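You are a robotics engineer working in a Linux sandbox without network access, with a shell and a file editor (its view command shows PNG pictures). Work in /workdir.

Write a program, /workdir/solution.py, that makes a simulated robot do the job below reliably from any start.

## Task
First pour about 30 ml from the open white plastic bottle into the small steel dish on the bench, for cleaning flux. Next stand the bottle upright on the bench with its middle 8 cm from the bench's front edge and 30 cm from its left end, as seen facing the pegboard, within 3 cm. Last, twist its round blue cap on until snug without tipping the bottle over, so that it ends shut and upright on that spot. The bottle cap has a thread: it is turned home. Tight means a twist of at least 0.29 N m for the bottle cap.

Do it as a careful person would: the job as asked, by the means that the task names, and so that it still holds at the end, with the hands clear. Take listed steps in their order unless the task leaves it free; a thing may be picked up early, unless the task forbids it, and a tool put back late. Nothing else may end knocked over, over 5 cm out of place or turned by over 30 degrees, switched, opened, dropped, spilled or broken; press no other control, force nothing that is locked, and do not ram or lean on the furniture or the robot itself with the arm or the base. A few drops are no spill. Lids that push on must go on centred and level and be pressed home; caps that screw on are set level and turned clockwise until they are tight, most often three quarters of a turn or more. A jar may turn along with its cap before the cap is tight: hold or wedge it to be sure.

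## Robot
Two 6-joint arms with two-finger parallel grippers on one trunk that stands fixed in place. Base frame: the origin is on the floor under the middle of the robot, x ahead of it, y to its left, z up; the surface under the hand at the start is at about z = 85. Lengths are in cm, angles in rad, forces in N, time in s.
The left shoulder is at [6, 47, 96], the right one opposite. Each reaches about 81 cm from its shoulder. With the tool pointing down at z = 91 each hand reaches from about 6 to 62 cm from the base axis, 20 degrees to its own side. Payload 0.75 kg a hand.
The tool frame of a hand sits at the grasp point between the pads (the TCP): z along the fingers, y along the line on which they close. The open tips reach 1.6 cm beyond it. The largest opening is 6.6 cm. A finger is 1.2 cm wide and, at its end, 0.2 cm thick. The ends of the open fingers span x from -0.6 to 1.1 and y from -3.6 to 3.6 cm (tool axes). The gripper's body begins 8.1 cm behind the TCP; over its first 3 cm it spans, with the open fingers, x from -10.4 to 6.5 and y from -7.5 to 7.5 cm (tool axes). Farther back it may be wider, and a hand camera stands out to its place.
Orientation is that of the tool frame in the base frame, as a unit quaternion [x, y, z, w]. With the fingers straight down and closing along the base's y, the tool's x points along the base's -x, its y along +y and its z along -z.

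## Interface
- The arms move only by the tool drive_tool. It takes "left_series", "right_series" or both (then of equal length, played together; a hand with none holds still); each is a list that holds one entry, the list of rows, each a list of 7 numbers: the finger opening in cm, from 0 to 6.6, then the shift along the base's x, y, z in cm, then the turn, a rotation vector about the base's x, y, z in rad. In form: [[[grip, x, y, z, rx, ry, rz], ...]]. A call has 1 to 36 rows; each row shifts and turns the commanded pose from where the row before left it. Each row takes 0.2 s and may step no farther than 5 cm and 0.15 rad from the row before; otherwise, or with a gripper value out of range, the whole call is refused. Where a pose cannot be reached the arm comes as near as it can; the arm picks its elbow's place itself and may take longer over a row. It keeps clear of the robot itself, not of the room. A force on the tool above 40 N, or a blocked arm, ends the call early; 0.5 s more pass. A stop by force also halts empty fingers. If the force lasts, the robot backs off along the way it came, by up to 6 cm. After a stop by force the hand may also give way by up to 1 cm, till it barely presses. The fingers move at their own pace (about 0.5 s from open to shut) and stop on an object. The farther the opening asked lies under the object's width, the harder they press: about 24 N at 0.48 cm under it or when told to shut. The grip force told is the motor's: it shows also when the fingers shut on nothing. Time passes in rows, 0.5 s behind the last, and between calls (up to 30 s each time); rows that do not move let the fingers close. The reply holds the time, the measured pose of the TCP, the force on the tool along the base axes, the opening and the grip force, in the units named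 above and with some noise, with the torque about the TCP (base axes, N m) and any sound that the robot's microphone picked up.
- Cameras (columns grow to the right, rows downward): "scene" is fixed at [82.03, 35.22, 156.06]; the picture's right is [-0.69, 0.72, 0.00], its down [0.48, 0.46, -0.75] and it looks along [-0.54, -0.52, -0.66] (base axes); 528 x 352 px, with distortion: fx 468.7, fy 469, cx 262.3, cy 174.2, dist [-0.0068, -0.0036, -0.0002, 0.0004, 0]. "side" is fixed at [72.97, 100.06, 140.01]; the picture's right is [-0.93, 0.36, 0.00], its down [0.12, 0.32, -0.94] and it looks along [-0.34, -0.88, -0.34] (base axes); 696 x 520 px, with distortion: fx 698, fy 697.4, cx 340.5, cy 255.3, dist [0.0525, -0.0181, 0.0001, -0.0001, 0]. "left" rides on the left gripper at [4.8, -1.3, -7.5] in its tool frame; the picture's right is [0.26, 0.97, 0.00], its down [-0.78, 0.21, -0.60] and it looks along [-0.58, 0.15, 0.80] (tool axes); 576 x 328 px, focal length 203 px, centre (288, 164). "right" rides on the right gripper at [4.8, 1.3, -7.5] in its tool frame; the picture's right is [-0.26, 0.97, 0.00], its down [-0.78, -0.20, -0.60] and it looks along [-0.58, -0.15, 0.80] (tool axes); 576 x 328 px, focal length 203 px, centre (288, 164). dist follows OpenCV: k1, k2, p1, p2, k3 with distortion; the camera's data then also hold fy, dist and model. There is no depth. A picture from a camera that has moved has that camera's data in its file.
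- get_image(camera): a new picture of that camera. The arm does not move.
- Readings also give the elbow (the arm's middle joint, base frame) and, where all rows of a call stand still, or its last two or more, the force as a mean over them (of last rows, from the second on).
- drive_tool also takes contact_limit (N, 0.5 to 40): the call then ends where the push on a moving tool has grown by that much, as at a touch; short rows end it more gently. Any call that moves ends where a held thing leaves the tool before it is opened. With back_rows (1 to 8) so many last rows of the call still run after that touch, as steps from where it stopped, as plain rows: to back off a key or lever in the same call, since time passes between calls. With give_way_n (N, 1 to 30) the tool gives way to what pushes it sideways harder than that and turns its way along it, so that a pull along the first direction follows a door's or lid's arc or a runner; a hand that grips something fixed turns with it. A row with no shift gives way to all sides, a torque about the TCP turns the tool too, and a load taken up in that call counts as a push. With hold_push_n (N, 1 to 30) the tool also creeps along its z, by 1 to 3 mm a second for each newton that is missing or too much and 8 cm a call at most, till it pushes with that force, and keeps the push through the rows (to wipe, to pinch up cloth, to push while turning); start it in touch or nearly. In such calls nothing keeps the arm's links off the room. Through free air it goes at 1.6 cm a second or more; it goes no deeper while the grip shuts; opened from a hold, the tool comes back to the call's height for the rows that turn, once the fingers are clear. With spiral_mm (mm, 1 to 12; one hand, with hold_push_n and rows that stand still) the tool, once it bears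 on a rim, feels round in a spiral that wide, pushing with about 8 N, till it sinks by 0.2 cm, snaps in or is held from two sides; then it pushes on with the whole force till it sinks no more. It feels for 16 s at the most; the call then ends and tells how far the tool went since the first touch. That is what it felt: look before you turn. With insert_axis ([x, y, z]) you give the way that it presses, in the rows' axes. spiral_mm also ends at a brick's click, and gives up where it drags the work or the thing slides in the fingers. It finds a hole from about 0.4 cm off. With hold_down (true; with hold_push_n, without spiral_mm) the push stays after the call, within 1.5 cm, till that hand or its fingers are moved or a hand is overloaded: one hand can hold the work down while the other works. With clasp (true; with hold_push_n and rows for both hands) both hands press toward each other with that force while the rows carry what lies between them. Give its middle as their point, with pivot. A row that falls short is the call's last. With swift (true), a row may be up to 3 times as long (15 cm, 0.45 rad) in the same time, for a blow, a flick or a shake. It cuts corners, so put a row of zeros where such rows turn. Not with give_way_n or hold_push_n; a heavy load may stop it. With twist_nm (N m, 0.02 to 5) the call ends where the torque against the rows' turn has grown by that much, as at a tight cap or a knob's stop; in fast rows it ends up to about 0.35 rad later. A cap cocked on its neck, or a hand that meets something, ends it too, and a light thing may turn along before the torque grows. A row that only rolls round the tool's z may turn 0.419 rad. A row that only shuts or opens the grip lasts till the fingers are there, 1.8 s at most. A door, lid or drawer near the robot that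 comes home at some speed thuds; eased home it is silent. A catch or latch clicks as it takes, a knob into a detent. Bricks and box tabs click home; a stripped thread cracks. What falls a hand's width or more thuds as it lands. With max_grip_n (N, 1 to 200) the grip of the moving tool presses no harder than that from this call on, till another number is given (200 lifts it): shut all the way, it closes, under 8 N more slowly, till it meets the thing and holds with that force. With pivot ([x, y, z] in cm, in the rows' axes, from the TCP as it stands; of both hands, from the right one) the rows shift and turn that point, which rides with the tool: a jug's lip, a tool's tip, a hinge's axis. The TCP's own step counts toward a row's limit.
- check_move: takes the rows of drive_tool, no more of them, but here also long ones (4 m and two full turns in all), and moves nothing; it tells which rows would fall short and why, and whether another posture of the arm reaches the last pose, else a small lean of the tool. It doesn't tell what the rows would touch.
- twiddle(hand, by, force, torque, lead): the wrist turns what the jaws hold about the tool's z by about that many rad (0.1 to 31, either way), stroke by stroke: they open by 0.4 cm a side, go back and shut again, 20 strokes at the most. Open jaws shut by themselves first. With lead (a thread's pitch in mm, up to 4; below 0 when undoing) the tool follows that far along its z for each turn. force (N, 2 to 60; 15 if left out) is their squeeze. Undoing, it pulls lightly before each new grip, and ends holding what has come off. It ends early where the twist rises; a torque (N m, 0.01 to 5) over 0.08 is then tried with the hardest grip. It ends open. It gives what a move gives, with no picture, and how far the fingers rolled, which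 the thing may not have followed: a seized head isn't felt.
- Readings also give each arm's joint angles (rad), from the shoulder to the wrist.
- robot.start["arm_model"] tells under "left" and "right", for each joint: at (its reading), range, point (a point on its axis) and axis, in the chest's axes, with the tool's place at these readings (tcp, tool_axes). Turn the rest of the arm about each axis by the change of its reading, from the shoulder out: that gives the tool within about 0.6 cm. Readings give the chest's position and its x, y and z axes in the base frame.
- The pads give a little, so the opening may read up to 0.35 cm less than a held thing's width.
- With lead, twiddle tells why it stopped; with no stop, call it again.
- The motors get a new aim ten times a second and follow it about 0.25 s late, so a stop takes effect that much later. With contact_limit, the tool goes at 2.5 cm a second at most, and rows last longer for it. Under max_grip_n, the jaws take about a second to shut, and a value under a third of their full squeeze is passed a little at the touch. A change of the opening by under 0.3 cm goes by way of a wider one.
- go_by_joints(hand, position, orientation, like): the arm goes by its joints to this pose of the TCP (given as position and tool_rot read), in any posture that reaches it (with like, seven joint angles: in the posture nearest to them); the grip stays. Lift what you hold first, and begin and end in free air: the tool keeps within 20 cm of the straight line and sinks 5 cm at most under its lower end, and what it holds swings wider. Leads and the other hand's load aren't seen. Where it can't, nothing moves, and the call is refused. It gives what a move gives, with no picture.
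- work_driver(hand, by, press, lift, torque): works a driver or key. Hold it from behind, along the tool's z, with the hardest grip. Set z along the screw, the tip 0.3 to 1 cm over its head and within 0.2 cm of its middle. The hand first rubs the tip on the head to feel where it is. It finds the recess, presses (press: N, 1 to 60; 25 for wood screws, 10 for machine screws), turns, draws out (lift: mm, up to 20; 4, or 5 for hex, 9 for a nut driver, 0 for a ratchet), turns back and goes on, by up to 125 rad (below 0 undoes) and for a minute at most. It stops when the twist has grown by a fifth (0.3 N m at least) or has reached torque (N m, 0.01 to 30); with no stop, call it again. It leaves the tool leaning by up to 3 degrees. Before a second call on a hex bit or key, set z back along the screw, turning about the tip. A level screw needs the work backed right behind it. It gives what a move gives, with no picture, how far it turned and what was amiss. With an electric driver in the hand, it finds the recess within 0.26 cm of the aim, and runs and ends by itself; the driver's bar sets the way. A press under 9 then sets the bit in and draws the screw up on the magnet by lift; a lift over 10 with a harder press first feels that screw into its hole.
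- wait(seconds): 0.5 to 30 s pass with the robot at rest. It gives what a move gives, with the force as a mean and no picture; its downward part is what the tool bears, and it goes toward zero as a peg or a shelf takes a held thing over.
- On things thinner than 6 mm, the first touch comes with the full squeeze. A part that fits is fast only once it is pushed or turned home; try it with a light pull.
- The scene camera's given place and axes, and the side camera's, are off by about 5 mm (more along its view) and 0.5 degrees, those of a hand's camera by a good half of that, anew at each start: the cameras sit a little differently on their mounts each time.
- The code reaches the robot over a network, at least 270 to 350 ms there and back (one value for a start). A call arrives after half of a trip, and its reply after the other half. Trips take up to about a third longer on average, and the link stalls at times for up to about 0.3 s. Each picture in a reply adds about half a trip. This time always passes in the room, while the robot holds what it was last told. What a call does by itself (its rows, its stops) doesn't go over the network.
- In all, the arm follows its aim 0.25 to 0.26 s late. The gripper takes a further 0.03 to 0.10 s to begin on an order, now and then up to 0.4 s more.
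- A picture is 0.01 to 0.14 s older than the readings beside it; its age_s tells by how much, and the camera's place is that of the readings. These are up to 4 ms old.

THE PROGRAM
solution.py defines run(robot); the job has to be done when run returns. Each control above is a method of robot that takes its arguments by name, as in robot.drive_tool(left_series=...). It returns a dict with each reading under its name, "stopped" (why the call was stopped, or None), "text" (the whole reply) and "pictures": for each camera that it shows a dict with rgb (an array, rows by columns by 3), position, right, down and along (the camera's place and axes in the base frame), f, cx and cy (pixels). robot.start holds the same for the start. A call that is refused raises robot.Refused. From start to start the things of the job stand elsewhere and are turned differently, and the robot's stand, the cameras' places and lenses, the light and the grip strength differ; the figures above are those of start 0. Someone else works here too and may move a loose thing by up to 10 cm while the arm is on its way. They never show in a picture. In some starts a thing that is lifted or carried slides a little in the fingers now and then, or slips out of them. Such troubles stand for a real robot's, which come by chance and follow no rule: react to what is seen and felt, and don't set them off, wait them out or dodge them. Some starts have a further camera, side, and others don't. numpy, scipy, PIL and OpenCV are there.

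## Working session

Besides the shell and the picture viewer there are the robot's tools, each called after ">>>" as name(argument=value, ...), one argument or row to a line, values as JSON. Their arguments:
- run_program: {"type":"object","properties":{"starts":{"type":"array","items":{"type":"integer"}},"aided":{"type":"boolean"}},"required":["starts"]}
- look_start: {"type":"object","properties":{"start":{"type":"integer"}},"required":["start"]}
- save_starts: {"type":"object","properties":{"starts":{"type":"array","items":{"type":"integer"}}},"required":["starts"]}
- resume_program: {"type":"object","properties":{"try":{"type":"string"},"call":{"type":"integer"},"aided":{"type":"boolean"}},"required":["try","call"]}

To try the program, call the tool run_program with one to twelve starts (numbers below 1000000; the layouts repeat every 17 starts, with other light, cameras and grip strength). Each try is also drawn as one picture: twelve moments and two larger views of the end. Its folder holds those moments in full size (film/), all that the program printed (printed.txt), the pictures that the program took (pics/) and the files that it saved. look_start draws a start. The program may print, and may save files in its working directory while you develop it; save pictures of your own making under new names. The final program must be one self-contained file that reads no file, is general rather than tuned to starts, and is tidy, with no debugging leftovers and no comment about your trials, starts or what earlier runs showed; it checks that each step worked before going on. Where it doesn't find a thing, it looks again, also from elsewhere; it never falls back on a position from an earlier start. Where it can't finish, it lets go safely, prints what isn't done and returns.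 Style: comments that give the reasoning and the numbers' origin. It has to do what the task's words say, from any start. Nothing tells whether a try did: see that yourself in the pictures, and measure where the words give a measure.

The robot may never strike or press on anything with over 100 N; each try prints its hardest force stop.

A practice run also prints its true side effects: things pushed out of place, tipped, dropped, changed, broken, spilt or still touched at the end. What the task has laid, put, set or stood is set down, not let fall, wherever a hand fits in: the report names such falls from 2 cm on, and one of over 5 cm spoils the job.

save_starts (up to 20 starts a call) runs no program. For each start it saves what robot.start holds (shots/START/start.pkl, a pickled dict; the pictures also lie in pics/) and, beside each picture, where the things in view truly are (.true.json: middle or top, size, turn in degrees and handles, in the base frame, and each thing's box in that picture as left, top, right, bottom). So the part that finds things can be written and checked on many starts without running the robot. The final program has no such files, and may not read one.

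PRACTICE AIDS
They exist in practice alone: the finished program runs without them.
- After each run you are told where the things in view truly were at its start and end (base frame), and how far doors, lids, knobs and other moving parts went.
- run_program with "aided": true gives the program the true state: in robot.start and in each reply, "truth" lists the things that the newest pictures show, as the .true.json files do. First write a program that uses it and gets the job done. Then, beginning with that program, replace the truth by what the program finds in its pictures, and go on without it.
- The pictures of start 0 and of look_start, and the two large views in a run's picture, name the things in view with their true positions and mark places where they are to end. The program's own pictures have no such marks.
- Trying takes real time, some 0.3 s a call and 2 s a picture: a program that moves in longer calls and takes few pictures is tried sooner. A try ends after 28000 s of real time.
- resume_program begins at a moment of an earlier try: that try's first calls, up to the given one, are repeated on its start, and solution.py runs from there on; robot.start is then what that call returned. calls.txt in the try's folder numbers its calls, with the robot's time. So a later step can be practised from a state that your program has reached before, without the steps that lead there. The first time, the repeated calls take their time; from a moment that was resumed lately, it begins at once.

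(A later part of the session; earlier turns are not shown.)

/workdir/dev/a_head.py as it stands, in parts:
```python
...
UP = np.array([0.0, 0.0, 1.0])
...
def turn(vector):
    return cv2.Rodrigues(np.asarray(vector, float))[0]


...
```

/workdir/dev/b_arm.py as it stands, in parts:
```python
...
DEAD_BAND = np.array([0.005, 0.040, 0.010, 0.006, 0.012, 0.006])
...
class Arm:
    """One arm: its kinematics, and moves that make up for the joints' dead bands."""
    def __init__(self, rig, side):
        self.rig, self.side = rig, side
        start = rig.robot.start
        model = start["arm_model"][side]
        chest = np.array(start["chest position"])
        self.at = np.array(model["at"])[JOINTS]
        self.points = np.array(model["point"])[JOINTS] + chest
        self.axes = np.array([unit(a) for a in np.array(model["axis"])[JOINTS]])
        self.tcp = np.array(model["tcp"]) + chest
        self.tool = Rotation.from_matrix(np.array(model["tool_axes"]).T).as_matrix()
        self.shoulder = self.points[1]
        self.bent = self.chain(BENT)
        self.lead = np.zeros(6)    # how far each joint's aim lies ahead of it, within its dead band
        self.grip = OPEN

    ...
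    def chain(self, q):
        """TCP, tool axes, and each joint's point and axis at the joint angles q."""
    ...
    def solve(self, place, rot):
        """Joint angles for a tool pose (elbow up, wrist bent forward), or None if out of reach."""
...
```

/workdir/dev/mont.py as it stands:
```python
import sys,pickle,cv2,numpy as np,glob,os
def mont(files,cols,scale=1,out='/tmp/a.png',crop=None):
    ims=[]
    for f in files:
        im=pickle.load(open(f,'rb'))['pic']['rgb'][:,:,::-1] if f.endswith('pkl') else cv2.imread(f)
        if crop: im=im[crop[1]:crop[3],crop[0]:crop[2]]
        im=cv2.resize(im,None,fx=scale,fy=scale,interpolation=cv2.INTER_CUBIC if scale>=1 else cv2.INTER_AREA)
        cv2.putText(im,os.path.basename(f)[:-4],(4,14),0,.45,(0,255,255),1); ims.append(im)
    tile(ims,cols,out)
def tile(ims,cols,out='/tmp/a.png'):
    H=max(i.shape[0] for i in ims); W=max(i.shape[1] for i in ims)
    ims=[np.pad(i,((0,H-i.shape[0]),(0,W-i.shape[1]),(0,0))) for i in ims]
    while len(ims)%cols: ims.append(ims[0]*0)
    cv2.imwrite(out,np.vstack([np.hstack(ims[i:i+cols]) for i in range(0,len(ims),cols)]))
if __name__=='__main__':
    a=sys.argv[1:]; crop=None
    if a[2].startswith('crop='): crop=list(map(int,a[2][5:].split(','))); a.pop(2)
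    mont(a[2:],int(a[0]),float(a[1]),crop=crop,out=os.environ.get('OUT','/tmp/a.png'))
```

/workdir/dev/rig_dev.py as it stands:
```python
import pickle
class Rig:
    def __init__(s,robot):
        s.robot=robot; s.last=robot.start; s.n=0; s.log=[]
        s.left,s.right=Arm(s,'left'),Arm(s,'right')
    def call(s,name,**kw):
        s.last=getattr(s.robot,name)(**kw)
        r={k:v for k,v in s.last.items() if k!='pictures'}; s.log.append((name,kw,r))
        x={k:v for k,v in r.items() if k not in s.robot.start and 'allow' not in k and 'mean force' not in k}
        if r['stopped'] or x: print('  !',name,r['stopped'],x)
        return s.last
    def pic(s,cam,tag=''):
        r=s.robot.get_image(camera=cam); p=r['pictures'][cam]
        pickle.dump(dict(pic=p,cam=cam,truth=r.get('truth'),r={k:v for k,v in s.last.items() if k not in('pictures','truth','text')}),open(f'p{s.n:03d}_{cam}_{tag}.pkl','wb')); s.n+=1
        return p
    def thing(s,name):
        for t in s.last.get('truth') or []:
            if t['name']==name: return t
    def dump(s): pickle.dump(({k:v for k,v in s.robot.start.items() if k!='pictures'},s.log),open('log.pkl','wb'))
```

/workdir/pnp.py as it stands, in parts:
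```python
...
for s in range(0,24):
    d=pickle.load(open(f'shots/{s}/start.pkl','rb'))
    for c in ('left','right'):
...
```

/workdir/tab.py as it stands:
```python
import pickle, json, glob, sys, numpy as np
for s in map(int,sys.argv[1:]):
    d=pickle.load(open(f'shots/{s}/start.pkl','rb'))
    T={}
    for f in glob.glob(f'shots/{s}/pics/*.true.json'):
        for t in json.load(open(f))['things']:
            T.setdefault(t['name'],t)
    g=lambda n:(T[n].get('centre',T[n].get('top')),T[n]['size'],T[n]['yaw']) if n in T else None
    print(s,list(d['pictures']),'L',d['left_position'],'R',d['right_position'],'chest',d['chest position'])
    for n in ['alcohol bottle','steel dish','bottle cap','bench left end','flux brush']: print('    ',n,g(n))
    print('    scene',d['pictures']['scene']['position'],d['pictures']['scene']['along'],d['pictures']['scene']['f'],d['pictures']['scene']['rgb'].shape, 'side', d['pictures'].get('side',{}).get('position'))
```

>>> run_program(
  starts=[0,2,6,8,9,12,14,16],
  aided=true,
)

```text
start 0: the program ran to its end; ended at 45 s after 24 calls; force stops 0; side effects: none; picture: runs/007_start0/film.png
truly, at the start (base frame, cm): alcohol bottle middle [48.3, -4.0, 91.4], turned 78.0 degrees; steel dish middle [37.6, 10.8, 86.6], turned -155.0 degrees; bench left end top [46.0, 0.0, 85.0], turned -90.0 degrees; bottle cap middle [35.0, -20.0, 85.8], turned -90.0 degrees; spare memory chip middle [55.2, -16.5, 85.8], turned -95.0 degrees; windowed chip middle [55.3, -22.2, 85.9], turned -92.0 degrees; flux brush middle [54.2, -3.2, 86.0], turned -86.0 degrees; chip tray middle [57.2, -20.0, 85.4], turned -90.0 degrees; tester socket lever middle [58.5, -31.1, 90.1], turned to 0.0 degrees (shut 0.0, open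 85.0); spare memory chip middle [59.2, -16.5, 85.8], turned -86.0 degrees; windowed chip middle [59.1, -22.2, 85.9], turned -87.0 degrees; test key middle [59.2, -37.0, 87.8], slid to -0.0 (shut 0.0, open 0.2); memory chip tester middle [61.7, -34.0, 87.2], turned -90.0 degrees; block battery middle [65.1, -26.4, 85.8], turned -6.0 degrees; cartridge middle [65.9, -7.7, 86.0], turned -85.0 degrees; cartridge middle [65.9, -0.2, 86.0], turned -93.0 degrees
truly, at the end (base frame, cm): alcohol bottle middle [48.3, -4.0, 91.4], turned 78.0 degrees; steel dish middle [37.6, 10.8, 86.6], turned -155.0 degrees; bench left end top [46.0, 0.0, 85.0], turned -90.0 degrees; flux brush middle [54.2, -3.2, 86.0], turned -86.0 degrees; bottle cap middle [35.0, -20.0, 85.8], turned -90.0 degrees; spare memory chip middle [55.2, -16.5, 85.8], turned -95.0 degrees; spare memory chip middle [59.2, -16.5, 85.8], turned -86.0 degrees; chip tray middle [57.2, -20.0, 85.4], turned -90.0 degrees; windowed chip middle [55.3, -22.2, 85.9], turned -92.0 degrees; cartridge middle [65.9, -0.2, 86.0], turned -93.0 degrees; cartridge middle [65.9, -7.7, 86.0], turned -85.0 degrees; windowed chip middle [59.1, -22.2, 85.9], turned -87.0 degrees; tester socket lever middle [58.5, -31.1, 90.1], turned to 0.0 degrees (shut 0.0, open 85.0); block battery middle [65.1, -26.4, 85.8], turned -6.0 degrees; eraser start key middle [73.2, -21.6, 90.9], slid to -0.0 (shut 0.0, open 0.2); memory chip tester middle [61.7, -34.0, 87.2], turned -90.0 degrees
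truly, parts that move: tester socket lever turns from 0 (shut) to 85 (open) degrees: 0 at the start, 0 to 0 on the way, 0 at the end; test key slides from 0 (shut) to 2 (open) mm: -0 at the start, -0 to -0 on the way, -0 at the end; eraser start key slides from 0 (shut) to 2 (open) mm: -0 at the start, -0 to -0 on the way, -0 at the end
err [0.1  0.13 0.03] [ 0.1  0.1 -0.2]
err [-0.07  0.14  0.63] [-0.4  0.2 -0. ]
err [ 0.11  0.06 -0.72] [-0.8  0.7 -0.1]
err [ 0.03  0.11 -0.77] [ 0.9  1.4 -0.1]
err [0.1  0.34 0.63] [-0.6 -0.3  0.3]
err [-0.18 -0.25  0.3 ] [0.8 0.2 0.1]
err [-0.34 -0.49  0.02] [-0.9  2.3 -0. ]
err [0.01 0.07 0.94] [-1.7  0.6  0.7]
err [ 0.22  0.24 -0.12] [-0.2  0.4 -0.4]
err [-0.07 -0.14 -1.36] [ 1.6  0.5 -0.3]
err [-0.13  0.05 -1.15] [ 1.1  0.6 -0.2]
err [-0.13  0.21 -1.31] [ 1.6  0.3 -0.4]

start 2: the program ran to its end; ended at 45 s after 24 calls; force stops 0; side effects: none; picture: runs/007_start2/film.png
truly, at the start (base frame, cm): alcohol bottle middle [28.4, 8.2, 91.4], turned 166.0 degrees; steel dish middle [40.8, 14.9, 86.6], turned 1.0 degrees; bench left end top [41.0, 5.0, 85.0], turned -90.0 degrees; bottle cap middle [30.0, -15.0, 85.8], turned -90.0 degrees; flux brush middle [49.2, 12.5, 86.0], turned -86.0 degrees; spare memory chip middle [50.2, -11.5, 85.8], turned -95.0 degrees; windowed chip middle [50.3, -17.2, 85.9], turned -92.0 degrees; chip tray middle [52.2, -15.0, 85.4], turned -90.0 degrees; spare memory chip middle [54.2, -11.5, 85.8], turned -86.0 degrees; tester socket lever middle [53.5, -26.0, 90.1], turned to 0.0 degrees (shut 0.0, open 85.0); windowed chip middle [54.1, -17.2, 85.9], turned -87.0 degrees; test key middle [54.2, -32.0, 87.8], slid to -0.0 (shut 0.0, open 0.2); cartridge middle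 [60.9, 4.8, 86.0], turned -93.0 degrees; memory chip tester middle [56.8, -29.0, 87.2], turned -90.0 degrees; cartridge middle [60.9, -2.7, 86.0], turned -85.0 degrees; block battery middle [60.2, -21.4, 85.8], turned -6.0 degrees
truly, at the end (base frame, cm): alcohol bottle middle [28.4, 8.2, 91.4], turned 166.0 degrees; steel dish middle [40.8, 14.9, 86.6], turned 1.0 degrees; bench left end top [41.0, 5.0, 85.0], turned -90.0 degrees; bottle cap middle [30.0, -15.0, 85.8], turned -90.0 degrees; flux brush middle [49.2, 12.5, 86.0], turned -86.0 degrees; tester socket lever middle [53.5, -26.0, 90.1], turned to 0.0 degrees (shut 0.0, open 85.0); spare memory chip middle [50.2, -11.5, 85.8], turned -95.0 degrees; windowed chip middle [50.3, -17.2, 85.9], turned -92.0 degrees; test key middle [54.2, -32.0, 87.8], slid to -0.0 (shut 0.0, open 0.2); chip tray middle [52.2, -15.0, 85.4], turned -90.0 degrees; windowed chip middle [54.1, -17.2, 85.9], turned -87.0 degrees; memory chip tester middle [56.8, -29.0, 87.2], turned -90.0 degrees; spare memory chip middle [54.2, -11.5, 85.8], turned -86.0 degrees; cartridge middle [60.9, 4.8, 86.0], turned -93.0 degrees; cartridge middle [60.9, -2.7, 86.0], turned -85.0 degrees; block battery middle [62.0, -28.0, 88.8], turned -90.0 degrees
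truly, parts that move: tester socket lever turns from 0 (shut) to 85 (open) degrees: 0 at the start, 0 to 0 on the way, 0 at the end; test key slides from 0 (shut) to 2 (open) mm: -0 at the start, -0 to -0 on the way, -0 at the end
err [0.04 0.04 0.32] [0.3 0.2 0. ]
err [0.1  0.07 0.21] [-0.4 -0.1  0.1]
err [ 0.14 -0.03 -0.8 ] [-0.8  1.3 -0.1]
err [-0.05  0.   -0.78] [ 0.7  1.1 -0.5]
err [ 0.12 -0.06  0.87] [-1.5 -0.9 -0.1]
err [-0.18 -0.47 -0.04] [-0.1  0.5 -0.4]
err [-0.2  -0.25 -0.33] [-0.7  1.5  0.3]
err [-0.18  0.01  0.48] [-1.4  0.5  0.8]
err [0.12 0.14 0.14] [-0.1  0.4 -0. ]
err [-0.09  0.13 -0.43] [ 1.2 -0.1 -0.1]
err [-0.12  0.28 -0.31] [ 1.1  0.  -0.3]
err [-0.05  0.35 -0.54] [ 0.7  0.1 -0.2]

start 6: the program ran to its end; ended at 46 s after 24 calls; force stops 0; side effects: none; picture: runs/007_start6/film.png
truly, at the start (base frame, cm): alcohol bottle middle [43.1, -7.4, 91.4], turned 122.0 degrees; steel dish middle [27.5, 5.8, 86.6], turned -124.0 degrees; bench left end top [41.0, 5.0, 85.0], turned -90.0 degrees; bottle cap middle [30.0, -15.0, 85.8], turned -90.0 degrees; tester socket lever middle [53.5, -26.0, 90.1], turned to 0.0 degrees (shut 0.0, open 85.0); windowed chip middle [50.3, -17.2, 85.9], turned -92.0 degrees; spare memory chip middle [50.2, -11.5, 85.8], turned -95.0 degrees; flux brush middle [53.0, 5.0, 86.0], turned -86.0 degrees; chip tray middle [52.2, -15.0, 85.4], turned -90.0 degrees; windowed chip middle [54.1, -17.2, 85.9], turned -87.0 degrees; spare memory chip middle [54.2, -11.5, 85.8], turned -86.0 degrees; test key middle [54.2, -32.0, 87.8], slid to -0.0 (shut 0.0, open 0.2); memory chip tester middle [56.8, -29.0, 87.2], turned -90.0 degrees; block battery middle [60.2, -21.4, 85.8], turned -6.0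 degrees; cartridge middle [60.9, 4.8, 86.0], turned -93.0 degrees; block battery middle [62.0, -28.0, 88.8], turned -90.0 degrees
truly, at the end (base frame, cm): alcohol bottle middle [43.1, -7.4, 91.4], turned 122.0 degrees; steel dish middle [27.5, 5.8, 86.6], turned -124.0 degrees; bench left end top [41.0, 5.0, 85.0], turned -90.0 degrees; spare memory chip middle [50.2, -11.5, 85.8], turned -95.0 degrees; bottle cap middle [30.0, -15.0, 85.8], turned -90.0 degrees; flux brush middle [53.0, 5.0, 86.0], turned -86.0 degrees; spare memory chip middle [54.2, -11.5, 85.8], turned -86.0 degrees; chip tray middle [52.2, -15.0, 85.4], turned -90.0 degrees; windowed chip middle [50.3, -17.2, 85.9], turned -92.0 degrees; windowed chip middle [54.1, -17.2, 85.9], turned -87.0 degrees; cartridge middle [60.9, -2.7, 86.0], turned -85.0 degrees; cartridge middle [60.9, 4.8, 86.0], turned -93.0 degrees; tester socket lever middle [53.5, -26.0, 90.1], turned to 0.0 degrees (shut 0.0, open 85.0); block battery middle [60.2, -21.4, 85.8], turned -6.0 degrees; memory chip tester middle [56.8, -29.0, 87.2], turned -90.0 degrees; eraser start key middle [68.2, -16.6, 90.9], slid to -0.0 (shut 0.0, open 0.2)
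truly, parts that move: tester socket lever turns from 0 (shut) to 85 (open) degrees: 0 at the start, 0 to 0 on the way, 0 at the end; test key slides from 0 (shut) to 2 (open) mm: -0 at the start, -0 to -0 on the way, -0 at the end; eraser start key slides from 0 (shut) to 2 (open) mm: -0 at the start, -0 to -0 on the way, -0 at the end
err [0.11 0.08 0.15] [ 0.2 -0.  -0.3]
err [0.   0.12 0.43] [-0.3  0.2  0.2]
err [ 0.1  -0.01 -0.83] [-0.5  0.9  0.1]
err [ 0.11  0.07 -0.72] [ 0.9  1.4 -0. ]
err [0.16 0.26 0.42] [-0.3 -0.1  0.1]
err [-0.07 -0.17  0.61] [0.8 0.7 0.1]
err [-0.14  0.03  0.18] [0.4 2.3 0.5]
err [0.09 0.06 0.96] [-1.5  0.5  0.6]
err [ 0.2   0.09 -0.03] [-0.5  0.5 -0.1]
err [ 0.02 -0.13 -1.47] [ 1.2  0.9 -0.3]
err [-0.08 -0.03 -1.12] [ 1.   0.4 -0.3]
err [-0.16  0.18 -1.46] [ 1.3  0.5 -0.2]

start 8: the program ran to its end; ended at 46 s after 24 calls; force stops 0; side effects: none; picture: runs/007_start8/film.png
truly, at the start (base frame, cm): alcohol bottle middle [31.2, 5.2, 91.4], turned -95.0 degrees; steel dish middle [31.4, 14.9, 86.6], turned -29.0 degrees; bench left end top [41.0, 0.0, 85.0], turned -90.0 degrees; bottle cap middle [30.0, -20.0, 85.8], turned -90.0 degrees; flux brush middle [49.2, 8.4, 86.0], turned -86.0 degrees; spare memory chip middle [50.2, -16.5, 85.8], turned -95.0 degrees; windowed chip middle [50.3, -22.2, 85.9], turned -92.0 degrees; chip tray middle [52.2, -20.0, 85.4], turned -90.0 degrees; spare memory chip middle [54.2, -16.5, 85.8], turned -86.0 degrees; windowed chip middle [54.1, -22.2, 85.9], turned -87.0 degrees; cartridge middle [60.9, -7.7, 86.0], turned -85.0 degrees; cartridge middle [60.9, -0.2, 86.0], turned -93.0 degrees; block battery middle [60.1, -26.4, 85.8], turned -6.0 degrees; test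 key middle [54.2, -37.0, 87.8], slid to -0.0 (shut 0.0, open 0.2); memory chip tester middle [56.7, -34.0, 87.2], turned -90.0 degrees
truly, at the end (base frame, cm): alcohol bottle middle [31.2, 5.2, 91.4], turned -95.0 degrees; steel dish middle [31.4, 14.9, 86.6], turned -29.0 degrees; bench left end top [41.0, 0.0, 85.0], turned -90.0 degrees; flux brush middle [49.2, 8.4, 86.0], turned -86.0 degrees; bottle cap middle [30.0, -20.0, 85.8], turned -90.0 degrees; spare memory chip middle [50.2, -16.5, 85.8], turned -95.0 degrees; windowed chip middle [50.3, -22.2, 85.9], turned -92.0 degrees; cartridge middle [60.9, -0.2, 86.0], turned -93.0 degrees; chip tray middle [52.2, -20.0, 85.4], turned -90.0 degrees; test key middle [54.2, -37.0, 87.8], slid to -0.0 (shut 0.0, open 0.2); spare memory chip middle [54.2, -16.5, 85.8], turned -86.0 degrees; windowed chip middle [54.1, -22.2, 85.9], turned -87.0 degrees; cartridge middle [60.9, -7.7, 86.0], turned -85.0 degrees; memory chip tester middle [56.7, -34.0, 87.2], turned -90.0 degrees; block battery middle [60.1, -26.4, 85.8], turned -6.0 degrees; block battery middle [62.0, -33.1, 88.8], turned -90.0 degrees
truly, parts that move: test key slides from 0 (shut) to 2 (open) mm: -0 at the start, -0 to -0 on the way, -0 at the end; eraser start key slides from 0 (shut) to 2 (open) mm: -0 at the start, -0 to -0 on the way, -0 at the end; tester socket lever turns from 0 (shut) to 85 (open) degrees: 0 at the start, 0 to 0 on the way, 0 at the end
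err [-0.07  0.06  0.3 ] [ 0.3  0.4 -0.2]
err [ 0.04 -0.11  0.33] [-0.6  0.3  0.1]
err [ 0.06 -0.17 -0.94] [-1.2  1.3 -0.1]
err [ 0.04  0.1  -0.71] [0.7 1.1 0.2]
err [0.17 0.25 0.74] [-1.2 -0.8  0.4]
err [-0.02 -0.34  0.53] [ 0.9  0.4 -0.5]
err [-0.03 -0.16  0.08] [0.  2.4 0.5]
err [0.03 0.17 0.66] [-1.3  0.7  0.7]
err [ 0.1   0.13 -0.13] [-0.8  0.6 -0.2]
err [-0.01 -0.   -0.45] [ 1.2 -0.3 -0.4]
err [-0.03  0.   -0.22] [ 0.8  0.3 -0.1]
err [-0.1   0.23 -0.54] [ 0.2  0.2 -0.5]

start 9: the program ran to its end; ended at 49 s after 24 calls; force stops 0; side effects: none; picture: runs/007_start9/film.png
truly, at the start (base frame, cm): alcohol bottle middle [48.5, 5.9, 91.4], turned 82.0 degrees; steel dish middle [32.5, 6.5, 86.6], turned 39.0 degrees; bench left end top [46.0, 0.0, 85.0], turned -90.0 degrees; bottle cap middle [35.0, -20.0, 85.8], turned -90.0 degrees; spare memory chip middle [55.2, -16.5, 85.8], turned -95.0 degrees; flux brush middle [57.0, 0.0, 86.0], turned -86.0 degrees; windowed chip middle [55.3, -22.2, 85.9], turned -92.0 degrees; chip tray middle [57.2, -20.0, 85.4], turned -90.0 degrees; spare memory chip middle [59.2, -16.5, 85.8], turned -86.0 degrees; windowed chip middle [59.1, -22.2, 85.9], turned -87.0 degrees
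truly, at the end (base frame, cm): alcohol bottle middle [48.5, 5.9, 91.4], turned 82.0 degrees; steel dish middle [32.5, 6.5, 86.6], turned 39.0 degrees; bench left end top [46.0, 0.0, 85.0], turned -90.0 degrees; flux brush middle [57.0, 0.0, 86.0], turned -86.0 degrees; cartridge middle [65.9, -0.2, 86.0], turned -93.0 degrees; bottle cap middle [35.0, -20.0, 85.8], turned -90.0 degrees; spare memory chip middle [55.2, -16.5, 85.8], turned -95.0 degrees; cartridge middle [65.9, -7.7, 86.0], turned -85.0 degrees; spare memory chip middle [59.2, -16.5, 85.8], turned -86.0 degrees; chip tray middle [57.2, -20.0, 85.4], turned -90.0 degrees; windowed chip middle [55.3, -22.2, 85.9], turned -92.0 degrees; windowed chip middle [59.1, -22.2, 85.9], turned -87.0 degrees; tester socket lever middle [58.5, -31.1, 90.1], turned to 0.0 degrees (shut 0.0, open 85.0); block battery middle [65.1, -26.4, 85.8], turned -6.0 degrees; eraser start key middle [73.2, -21.6, 90.9], slid to -0.0 (shut 0.0, open 0.2); eraser drawer middle [76.6, -19.0, 86.9], slid to 0.0 (shut 0.0, open 8.5)
truly, parts that move: test key slides from 0 (shut) to 2 (open) mm: -0 at the start, -0 to -0 on the way, -0 at the end; eraser start key slides from 0 (shut) to 2 (open) mm: -0 at the start, -0 to -0 on the way, -0 at the end; eraser timer dial turns from 0 (shut) to 270 (open) degrees: 0 at the start, 0 to 0 on the way, 0 at the end; tester socket lever turns from 0 (shut) to 85 (open) degrees: 0 at the start, 0 to 0 on the way, 0 at the end; eraser drawer slides from 0 (shut) to 85 (open) mm: 0 at the start, 0 to 0 on the way, 0 at the end
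err [-0.06  0.17  0.27] [ 0.5  0.  -0.1]
err [-0.04 -0.09  0.23] [ 1.2 -0.3  0.2]
err [ 0.13  0.11 -0.67] [-0.6  1.2  0.2]
err [ 0.04 -0.18 -0.78] [1.2 0.8 0.1]
err [-0.08  0.22  0.35] [-0.1 -0.4  0. ]
err [ 0.11 -0.36 -0.04] [-0.3  0.4 -0.3]
err [-0.17 -0.37 -0.06] [ 0.2  1.  -0.1]
err [-0.14 -0.03 -0.51] [-1.4  0.9  0.5]
err [0.14 0.26 0.42] [0.4 0.4 0.2]
err [ 0.03 -0.08 -0.87] [1.4 0.5 0.2]
err [-0.21 -0.12 -0.98] [ 1.   0.5 -0.5]
err [-0.12  0.31 -1.26] [1.  0.7 0.1]

start 12: the program ran to its end; ended at 46 s after 24 calls; force stops 0; side effects: none; picture: runs/007_start12/film.png
truly, at the start (base frame, cm): alcohol bottle middle [42.9, -9.6, 91.4], turned -93.0 degrees; steel dish middle [31.8, 4.2, 86.6], turned 174.0 degrees; bench left end top [41.0, 5.0, 85.0], turned -90.0 degrees; bottle cap middle [30.0, -15.0, 85.8], turned -90.0 degrees; flux brush middle [49.2, -0.1, 86.0], turned -86.0 degrees; spare memory chip middle [50.2, -11.5, 85.8], turned -95.0 degrees; tester socket lever middle [53.5, -26.0, 90.1], turned to 0.0 degrees (shut 0.0, open 85.0); windowed chip middle [50.3, -17.2, 85.9], turned -92.0 degrees; spare memory chip middle [54.2, -11.5, 85.8], turned -86.0 degrees; chip tray middle [52.2, -15.0, 85.4], turned -90.0 degrees; test key middle [54.2, -32.0, 87.8], slid to -0.0 (shut 0.0, open 0.2); windowed chip middle [54.1, -17.2, 85.9], turned -87.0 degrees; cartridge middle [60.9, 4.8, 86.0], turned -93.0 degrees; cartridge middle [60.9, -2.7, 86.0], turned -85.0 degrees; memory chip tester middle [56.8, -29.0, 87.2], turned -90.0 degrees; block battery middle [60.2, -21.4, 85.8], turned -6.0 degrees
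truly, at the end (base frame, cm): alcohol bottle middle [42.9, -9.6, 91.4], turned -93.0 degrees; steel dish middle [31.8, 4.2, 86.6], turned 174.0 degrees; bench left end top [41.0, 5.0, 85.0], turned -90.0 degrees; bottle cap middle [30.0, -15.0, 85.8], turned -90.0 degrees; flux brush middle [49.2, -0.1, 86.0], turned -86.0 degrees; spare memory chip middle [50.2, -11.5, 85.8], turned -95.0 degrees; windowed chip middle [50.3, -17.2, 85.9], turned -92.0 degrees; chip tray middle [52.2, -15.0, 85.4], turned -90.0 degrees; spare memory chip middle [54.2, -11.5, 85.8], turned -86.0 degrees; windowed chip middle [54.1, -17.2, 85.9], turned -87.0 degrees; cartridge middle [60.9, -2.7, 86.0], turned -85.0 degrees; tester socket lever middle [53.5, -26.0, 90.1], turned to 0.0 degrees (shut 0.0, open 85.0); cartridge middle [60.9, 4.8, 86.0], turned -93.0 degrees; block battery middle [60.2, -21.4, 85.8], turned -6.0 degrees; memory chip tester middle [56.8, -29.0, 87.2], turned -90.0 degrees; block battery middle [62.0, -28.0, 88.8], turned -90.0 degrees
truly, parts that move: tester socket lever turns from 0 (shut) to 85 (open) degrees: 0 at the start, 0 to 0 on the way, 0 at the end; test key slides from 0 (shut) to 2 (open) mm: -0 at the start, -0 to -0 on the way, -0 at the end
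err [ 0.08  0.05 -0.24] [-0.1  0.2 -0.2]
err [-0.03 -0.09  0.61] [-0.5  0.   0.1]
err [ 0.07 -0.05 -0.7 ] [-0.5  0.8  0.4]
err [ 0.15  0.07 -0.83] [ 0.6  1.5 -0.4]
err [0.19 0.17 0.5 ] [-1.  -0.5  0.2]
err [-0.13 -0.04  0.43] [0.8 0.7 0.2]
err [-0.18 -0.11 -0.1 ] [-0.4  2.3  0.2]
err [0.15 0.01 0.53] [-1.3  0.6  0.8]
err [0.2  0.   0.09] [-0.1  0.4 -0.4]
err [-0.09  0.06 -1.33] [ 1.8  0.2 -0.2]
err [-0.23 -0.13 -0.81] [ 0.7  0.1 -0.3]
err [ 0.25  0.18 -1.13] [ 0.8  0.3 -0.1]

start 14: the program ran to its end; ended at 44 s after 24 calls; force stops 0; side effects: none; picture: runs/007_start14/film.png
truly, at the start (base frame, cm): alcohol bottle middle [40.4, 8.2, 91.4], turned -100.0 degrees; steel dish middle [37.6, 23.3, 86.6], turned -161.0 degrees; bench left end top [41.0, 10.0, 85.0], turned -90.0 degrees; bottle cap middle [30.0, -10.0, 85.8], turned -90.0 degrees; flux brush middle [49.2, 19.0, 86.0], turned -86.0 degrees; spare memory chip middle [50.2, -6.5, 85.8], turned -95.0 degrees; windowed chip middle [50.3, -12.2, 85.9], turned -92.0 degrees; chip tray middle [52.2, -10.0, 85.4], turned -90.0 degrees; tester socket lever middle [53.5, -21.1, 90.1], turned to 0.0 degrees (shut 0.0, open 85.0); spare memory chip middle [54.2, -6.5, 85.8], turned -86.0 degrees; windowed chip middle [54.1, -12.2, 85.9], turned -87.0 degrees; cartridge middle [60.9, 9.8, 86.0], turned -93.0 degrees; test key middle [54.2, -27.0, 87.8], slid to -0.0 (shut 0.0, open 0.2); memory chip tester middle [56.7, -24.0, 87.2], turned -90.0 degrees; block battery middle [60.1, -16.4, 85.8], turned -6.0 degrees; cartridge middle [60.9, 2.3, 86.0], turned -85.0 degrees
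truly, at the end (base frame, cm): alcohol bottle middle [40.4, 8.2, 91.4], turned -100.0 degrees; steel dish middle [37.6, 23.3, 86.6], turned -161.0 degrees; bench left end top [41.0, 10.0, 85.0], turned -90.0 degrees; flux brush middle [49.2, 19.0, 86.0], turned -86.0 degrees; bottle cap middle [30.0, -10.0, 85.8], turned -90.0 degrees; spare memory chip middle [50.2, -6.5, 85.8], turned -95.0 degrees; spare memory chip middle [54.2, -6.5, 85.8], turned -86.0 degrees; cartridge middle [60.9, 9.8, 86.0], turned -93.0 degrees; chip tray middle [52.2, -10.0, 85.4], turned -90.0 degrees; windowed chip middle [50.3, -12.2, 85.9], turned -92.0 degrees; cartridge middle [60.9, 2.3, 86.0], turned -85.0 degrees; windowed chip middle [54.1, -12.2, 85.9], turned -87.0 degrees; tester socket lever middle [53.5, -21.1, 90.1], turned to 0.0 degrees (shut 0.0, open 85.0); test key middle [54.2, -27.0, 87.8], slid to -0.0 (shut 0.0, open 0.2); block battery middle [60.1, -16.4, 85.8], turned -6.0 degrees; memory chip tester middle [56.7, -24.0, 87.2], turned -90.0 degrees
truly, parts that move: tester socket lever turns from 0 (shut) to 85 (open) degrees: 0 at the start, 0 to 0 on the way, 0 at the end; test key slides from 0 (shut) to 2 (open) mm: -0 at the start, -0 to -0 on the way, -0 at the end
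err [0.   0.03 0.25] [ 0.3  0.3 -0.2]
err [-0.2   0.11  0.11] [0.4 0.1 0.2]
err [ 0.01 -0.12 -0.59] [-0.8  0.8 -0.1]
err [ 0.08 -0.14 -0.68] [1.  0.6 0.1]
err [0.09 0.11 0.49] [-0.5 -0.7  0. ]
err [-0.1  -0.28  0.15] [ 0.4  0.9 -0.2]
err [-0.33 -0.2  -0.05] [-0.4  2.   0.3]
err [-0.09  0.15  1.22] [-1.4  0.2  1.3]
err [ 0.13  0.14 -0.46] [-0.6  0.5 -0.4]
err [-0.16  0.15 -0.74] [ 1.2  0.4 -0.1]
err [-0.21  0.27 -0.5 ] [ 0.7  0.3 -0.3]
err [-0.05  0.36 -0.62] [ 0.6  0.5 -0.3]

start 16: the program ran to its end; ended at 46 s after 24 calls; force stops 0; side effects: none; picture: runs/007_start16/film.png
truly, at the start (base frame, cm): alcohol bottle middle [41.8, 9.1, 91.4], turned -78.0 degrees; steel dish middle [29.5, 22.1, 86.6], turned 128.0 degrees; bench left end top [41.0, 10.0, 85.0], turned -90.0 degrees; bottle cap middle [30.0, -10.0, 85.8], turned -90.0 degrees; flux brush middle [49.2, 16.4, 86.0], turned -86.0 degrees; spare memory chip middle [50.2, -6.5, 85.8], turned -95.0 degrees; windowed chip middle [50.3, -12.2, 85.9], turned -92.0 degrees; chip tray middle [52.2, -10.0, 85.4], turned -90.0 degrees; spare memory chip middle [54.2, -6.5, 85.8], turned -86.0 degrees; windowed chip middle [54.1, -12.2, 85.9], turned -87.0 degrees; test key middle [54.2, -27.0, 87.8], slid to -0.0 (shut 0.0, open 0.2); cartridge middle [60.9, 9.8, 86.0], turned -93.0 degrees; memory chip tester middle [56.7, -24.0, 87.2], turned -90.0 degrees; block battery middle [60.1, -16.4, 85.8], turned -6.0 degrees; cartridge middle [60.9, 2.3, 86.0], turned -85.0 degrees; block battery middle [62.0, -23.1, 88.8], turned -90.0 degrees
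truly, at the end (base frame, cm): alcohol bottle middle [41.8, 9.1, 91.4], turned -78.0 degrees; steel dish middle [29.5, 22.1, 86.6], turned 128.0 degrees; bench left end top [41.0, 10.0, 85.0], turned -90.0 degrees; flux brush middle [49.2, 16.4, 86.0], turned -86.0 degrees; bottle cap middle [30.0, -10.0, 85.8], turned -90.0 degrees; spare memory chip middle [50.2, -6.5, 85.8], turned -95.0 degrees; spare memory chip middle [54.2, -6.5, 85.8], turned -86.0 degrees; cartridge middle [60.9, 9.8, 86.0], turned -93.0 degrees; chip tray middle [52.2, -10.0, 85.4], turned -90.0 degrees; windowed chip middle [50.3, -12.2, 85.9], turned -92.0 degrees; cartridge middle [60.9, 2.3, 86.0], turned -85.0 degrees; windowed chip middle [54.1, -12.2, 85.9], turned -87.0 degrees; test key middle [54.2, -27.0, 87.8], slid to -0.0 (shut 0.0, open 0.2); block battery middle [60.1, -16.4, 85.8], turned -6.0 degrees; memory chip tester middle [56.7, -24.0, 87.2], turned -90.0 degrees; eraser start key middle [68.2, -11.6, 90.9], slid to -0.0 (shut 0.0, open 0.2)
truly, parts that move: test key slides from 0 (shut) to 2 (open) mm: -0 at the start, -0 to -0 on the way, -0 at the end; eraser timer dial turns from 0 (shut) to 270 (open) degrees: 0 at the start, 0 to 0 on the way, 0 at the end; tester socket lever turns from 0 (shut) to 85 (open) degrees: 0 at the start, 0 to 0 on the way, 0 at the end; eraser start key slides from 0 (shut) to 2 (open) mm: -0 at the start, -0 to -0 on the way, -0 at the end
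err [0.06 0.01 0.39] [ 0.5  0.1 -0.2]
err [-0.03  0.01 -0.21] [0.4 0.5 0.2]
err [ 0.17 -0.06 -0.79] [-1.1  1.4  0. ]
err [-0.02 -0.06 -0.74] [ 0.7  0.9 -0.2]
err [ 0.09 -0.03  0.81] [-1.  -0.5 -0.1]
err [ 0.   -0.34 -0.42] [-0.4  0.8  0.1]
err [-0.14 -0.03  0.29] [-0.1  0.8  0.3]
err [-0.04  0.1   0.23] [-1.2  0.2  0.6]
err [ 0.02  0.08 -0.33] [-0.9 -0.1 -0.2]
err [ 0.04 -0.07 -0.72] [ 0.9  0.4 -0.2]
err [-0.09 -0.06 -0.59] [ 1.   0.3 -0.3]
err [-0.23  0.27 -0.93] [ 1.3  0.7 -0.3]
```

```bash
cd /workdir
cat > dev/fric.py <<'E'
import sys,pickle,glob,numpy as np
exec(open('dev/a_head.py').read()+open('dev/b_arm.py').read())
np.set_printoptions(linewidth=200,suppress=True,precision=4)
D=[]
for n,run in enumerate(sorted(glob.glob('runs/007_*'))):
    st,log=pickle.load(open(run+'/log.pkl','rb'))
    class G: 
        class robot: start=st
        last=st
    for hi,h in enumerate(('left','right')):
        A=Arm(G,h); G.last=st; p,R=A.pose; q=A.joints; qc=A.solve(p,R); lead=np.zeros(6)
        for name,kw,r in log:
            if h+'_series' not in kw: continue
            for w in kw[h+'_series'][0]:
                p=p+w[1:4]; R=turn(w[4:])@R; qn=A.solve(p,R)
                if qn is None: continue
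                lead=np.clip(lead+(qn-qc)/(DEAD_BAND/2),-1,1); qc=qn
            G.last=r; q=A.joints; t,Rr,P,Ax=A.chain(q)
            tq=lambda j,pt:np.cross(pt-P[j],-UP)@Ax[j]
            com=t-Rr[:,2]*11
            D.append((2*n+hi,qc-q,lead.copy(),[[tq(j,P[2]),tq(j,P[4]),tq(j,com),tq(j,com-Rr[:,0]*5)-tq(j,com)] for j in range(6)]))
ids=np.array([d[0] for d in D]); Y=np.array([d[1] for d in D]); Ld=np.array([d[2] for d in D]); T=np.array([d[3] for d in D])
for j in range(6):
    cols={1:[0,1,2],2:[1,2],3:[2,3],4:[2,3],0:[],5:[3]}[j]
    X=np.column_stack([Ld[:,j],Ld[:,j]*np.abs(T[:,j,2])/30,T[:,j,cols],np.eye(ids.max()+1)[ids]])
    c=np.linalg.lstsq(X,Y[:,j],rcond=None)[0]; print(j,c[:2+len(cols)]*1000,'rms',np.std(X@c-Y[:,j])*1000,'raw',np.std(Y[:,j])*1000)
E
python3 dev/fric.py; python3 dev/mont.py 4 0.75 runs/007_start{0,2,6,9,14,16}/p0*_{left,right}_s[12].pkl
```

```text
0 [2.8971 0.    ] rms 5.307559614146167 raw 7.3794553703175
1 [ 8.236   5.845   0.2227 -2.6125  2.0414] rms 5.100196587302843 raw 17.265885489179176
2 [-17.7762  30.1126   5.4878  -5.371 ] rms 9.273373250538054 raw 17.546298390284104
3 [ 5.7198 51.2404  4.0202  2.3821] rms 7.178400151127428 raw 11.60682212745787
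4 [ 5.1587 20.6286 -3.5558  0.0199] rms 12.232818974831485 raw 14.963288177710709
5 [    1.4604 62915.1838    40.5892] rms 6.793953754463845 raw 8.37024976157738
```

View /tmp/a.png

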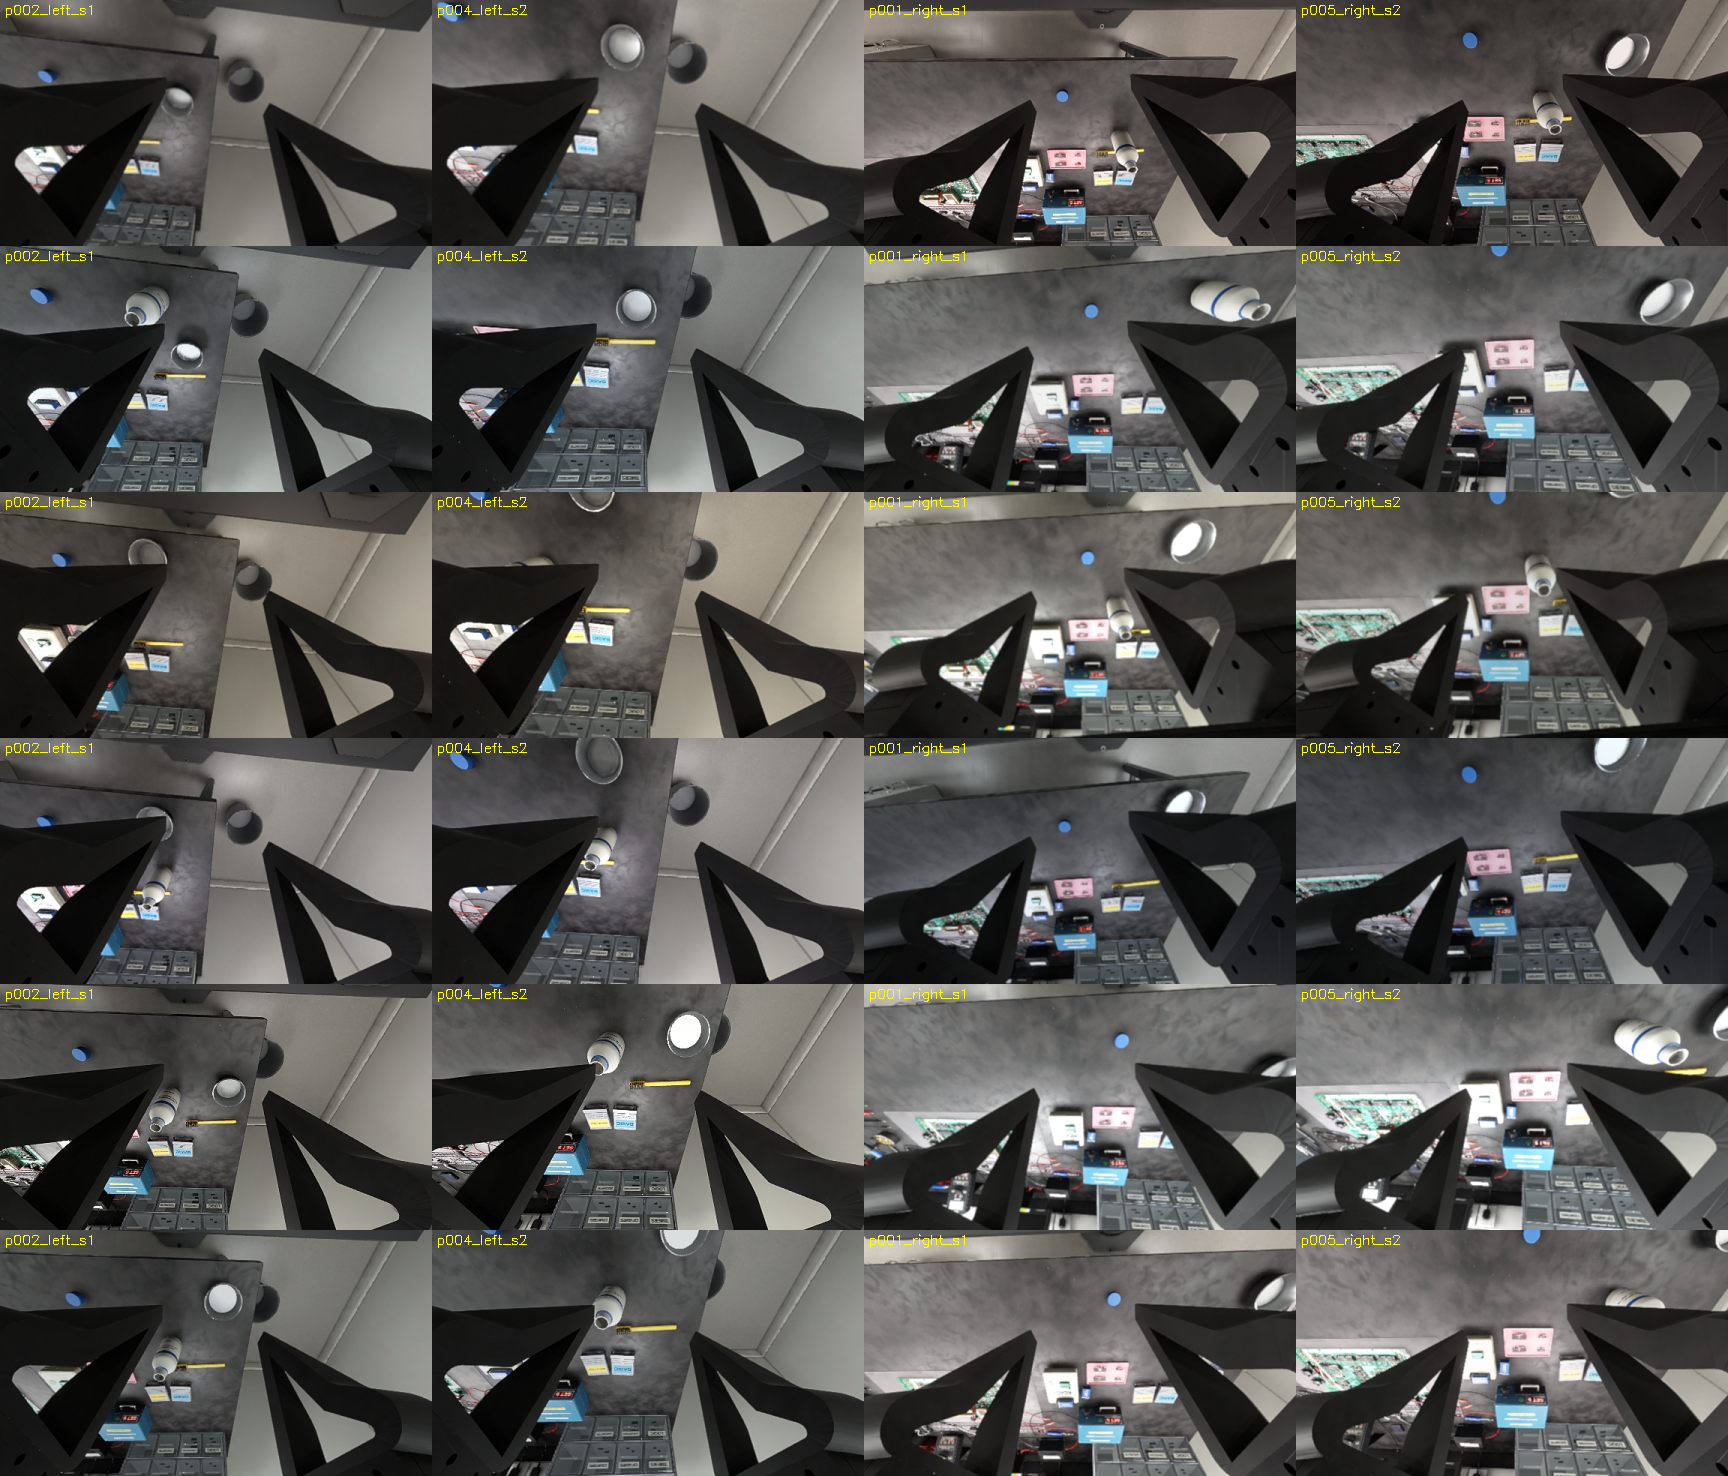

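```bash
cd /workdir && python3 - <<'E'
import sys,pickle,cv2,json,numpy as np
sys.path.insert(0,'dev'); from mont import *
def proj(p,P):
    q=(P-p['position'])@np.array([p['right'],p['down'],p['along']]).T; x=q[...,:2]/q[...,2:]
    if 'dist' in p:
        k=p['dist']; r=(x**2).sum(-1,keepdims=True); x=x*(1+k[0]*r+k[1]*r*r)
    return x*[p['f'],p.get('fy',p['f'])]+[p['cx'],p['cy']]
ims=[]
for s,n,H,W in ((12,'alcohol bottle',15,4),(7,'alcohol bottle',15,4),(6,'steel dish',6,5)):
    d=pickle.load(open(f'shots/{s}/start.pkl','rb')); p=d['pictures']['side']
    T={t['name']:t for t in json.load(open(f'shots/{s}/pics/000_side.true.json'))['things']}
    c=np.array(T[n]['centre']); c[2]=85; v=c-p['position']; print(np.degrees(np.arctan2(-v[2],np.hypot(*v[:2])))); u=np.array([v[1],-v[0],0]); u/=np.linalg.norm(u)
    k=50; zz,xx=np.mgrid[H-1:-2:-1/k,-W:W:1/k]
    uv=proj(p,c+xx[...,None]*u+zz[...,None]*[0,0,1]).astype(np.float32)
    im=cv2.remap(p['rgb'][:,:,::-1],uv[...,0],uv[...,1],cv2.INTER_CUBIC)
    im=(255*(im/255.)**.7).astype(np.uint8)
    for z in range(-1,H):
        y=(H-1-z)*k; im[y:y+1,::6]=(0,255,255); cv2.putText(im,str(z),(0,y),0,.4,(0,255,255))
    for x in range(-W,W): im[::6,(x+W)*k]=(0,255,255)
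    ims.append(im)
tile(ims,3)
mont(['runs/007_start0/p009_left_pre1.pkl','runs/007_start0/p010_left_pre2.pkl','runs/007_start9/p010_left_pre2.pkl','runs/007_start14/p010_left_pre2.pkl','runs/007_start0/p006_right_cap0.pkl','runs/007_start14/p007_right_cap1.pkl'] if 0 else [f for r in ('0','9','14') for t in ('pre1','pre2','cap0') for f in glob.glob(f'runs/007_start{r}/p*{t}.pkl')],3,1,'/tmp/b.png',crop=[90,0,490,260])
E
```

```text
24.885103874975403
21.71156673455922
25.870069063248327
```

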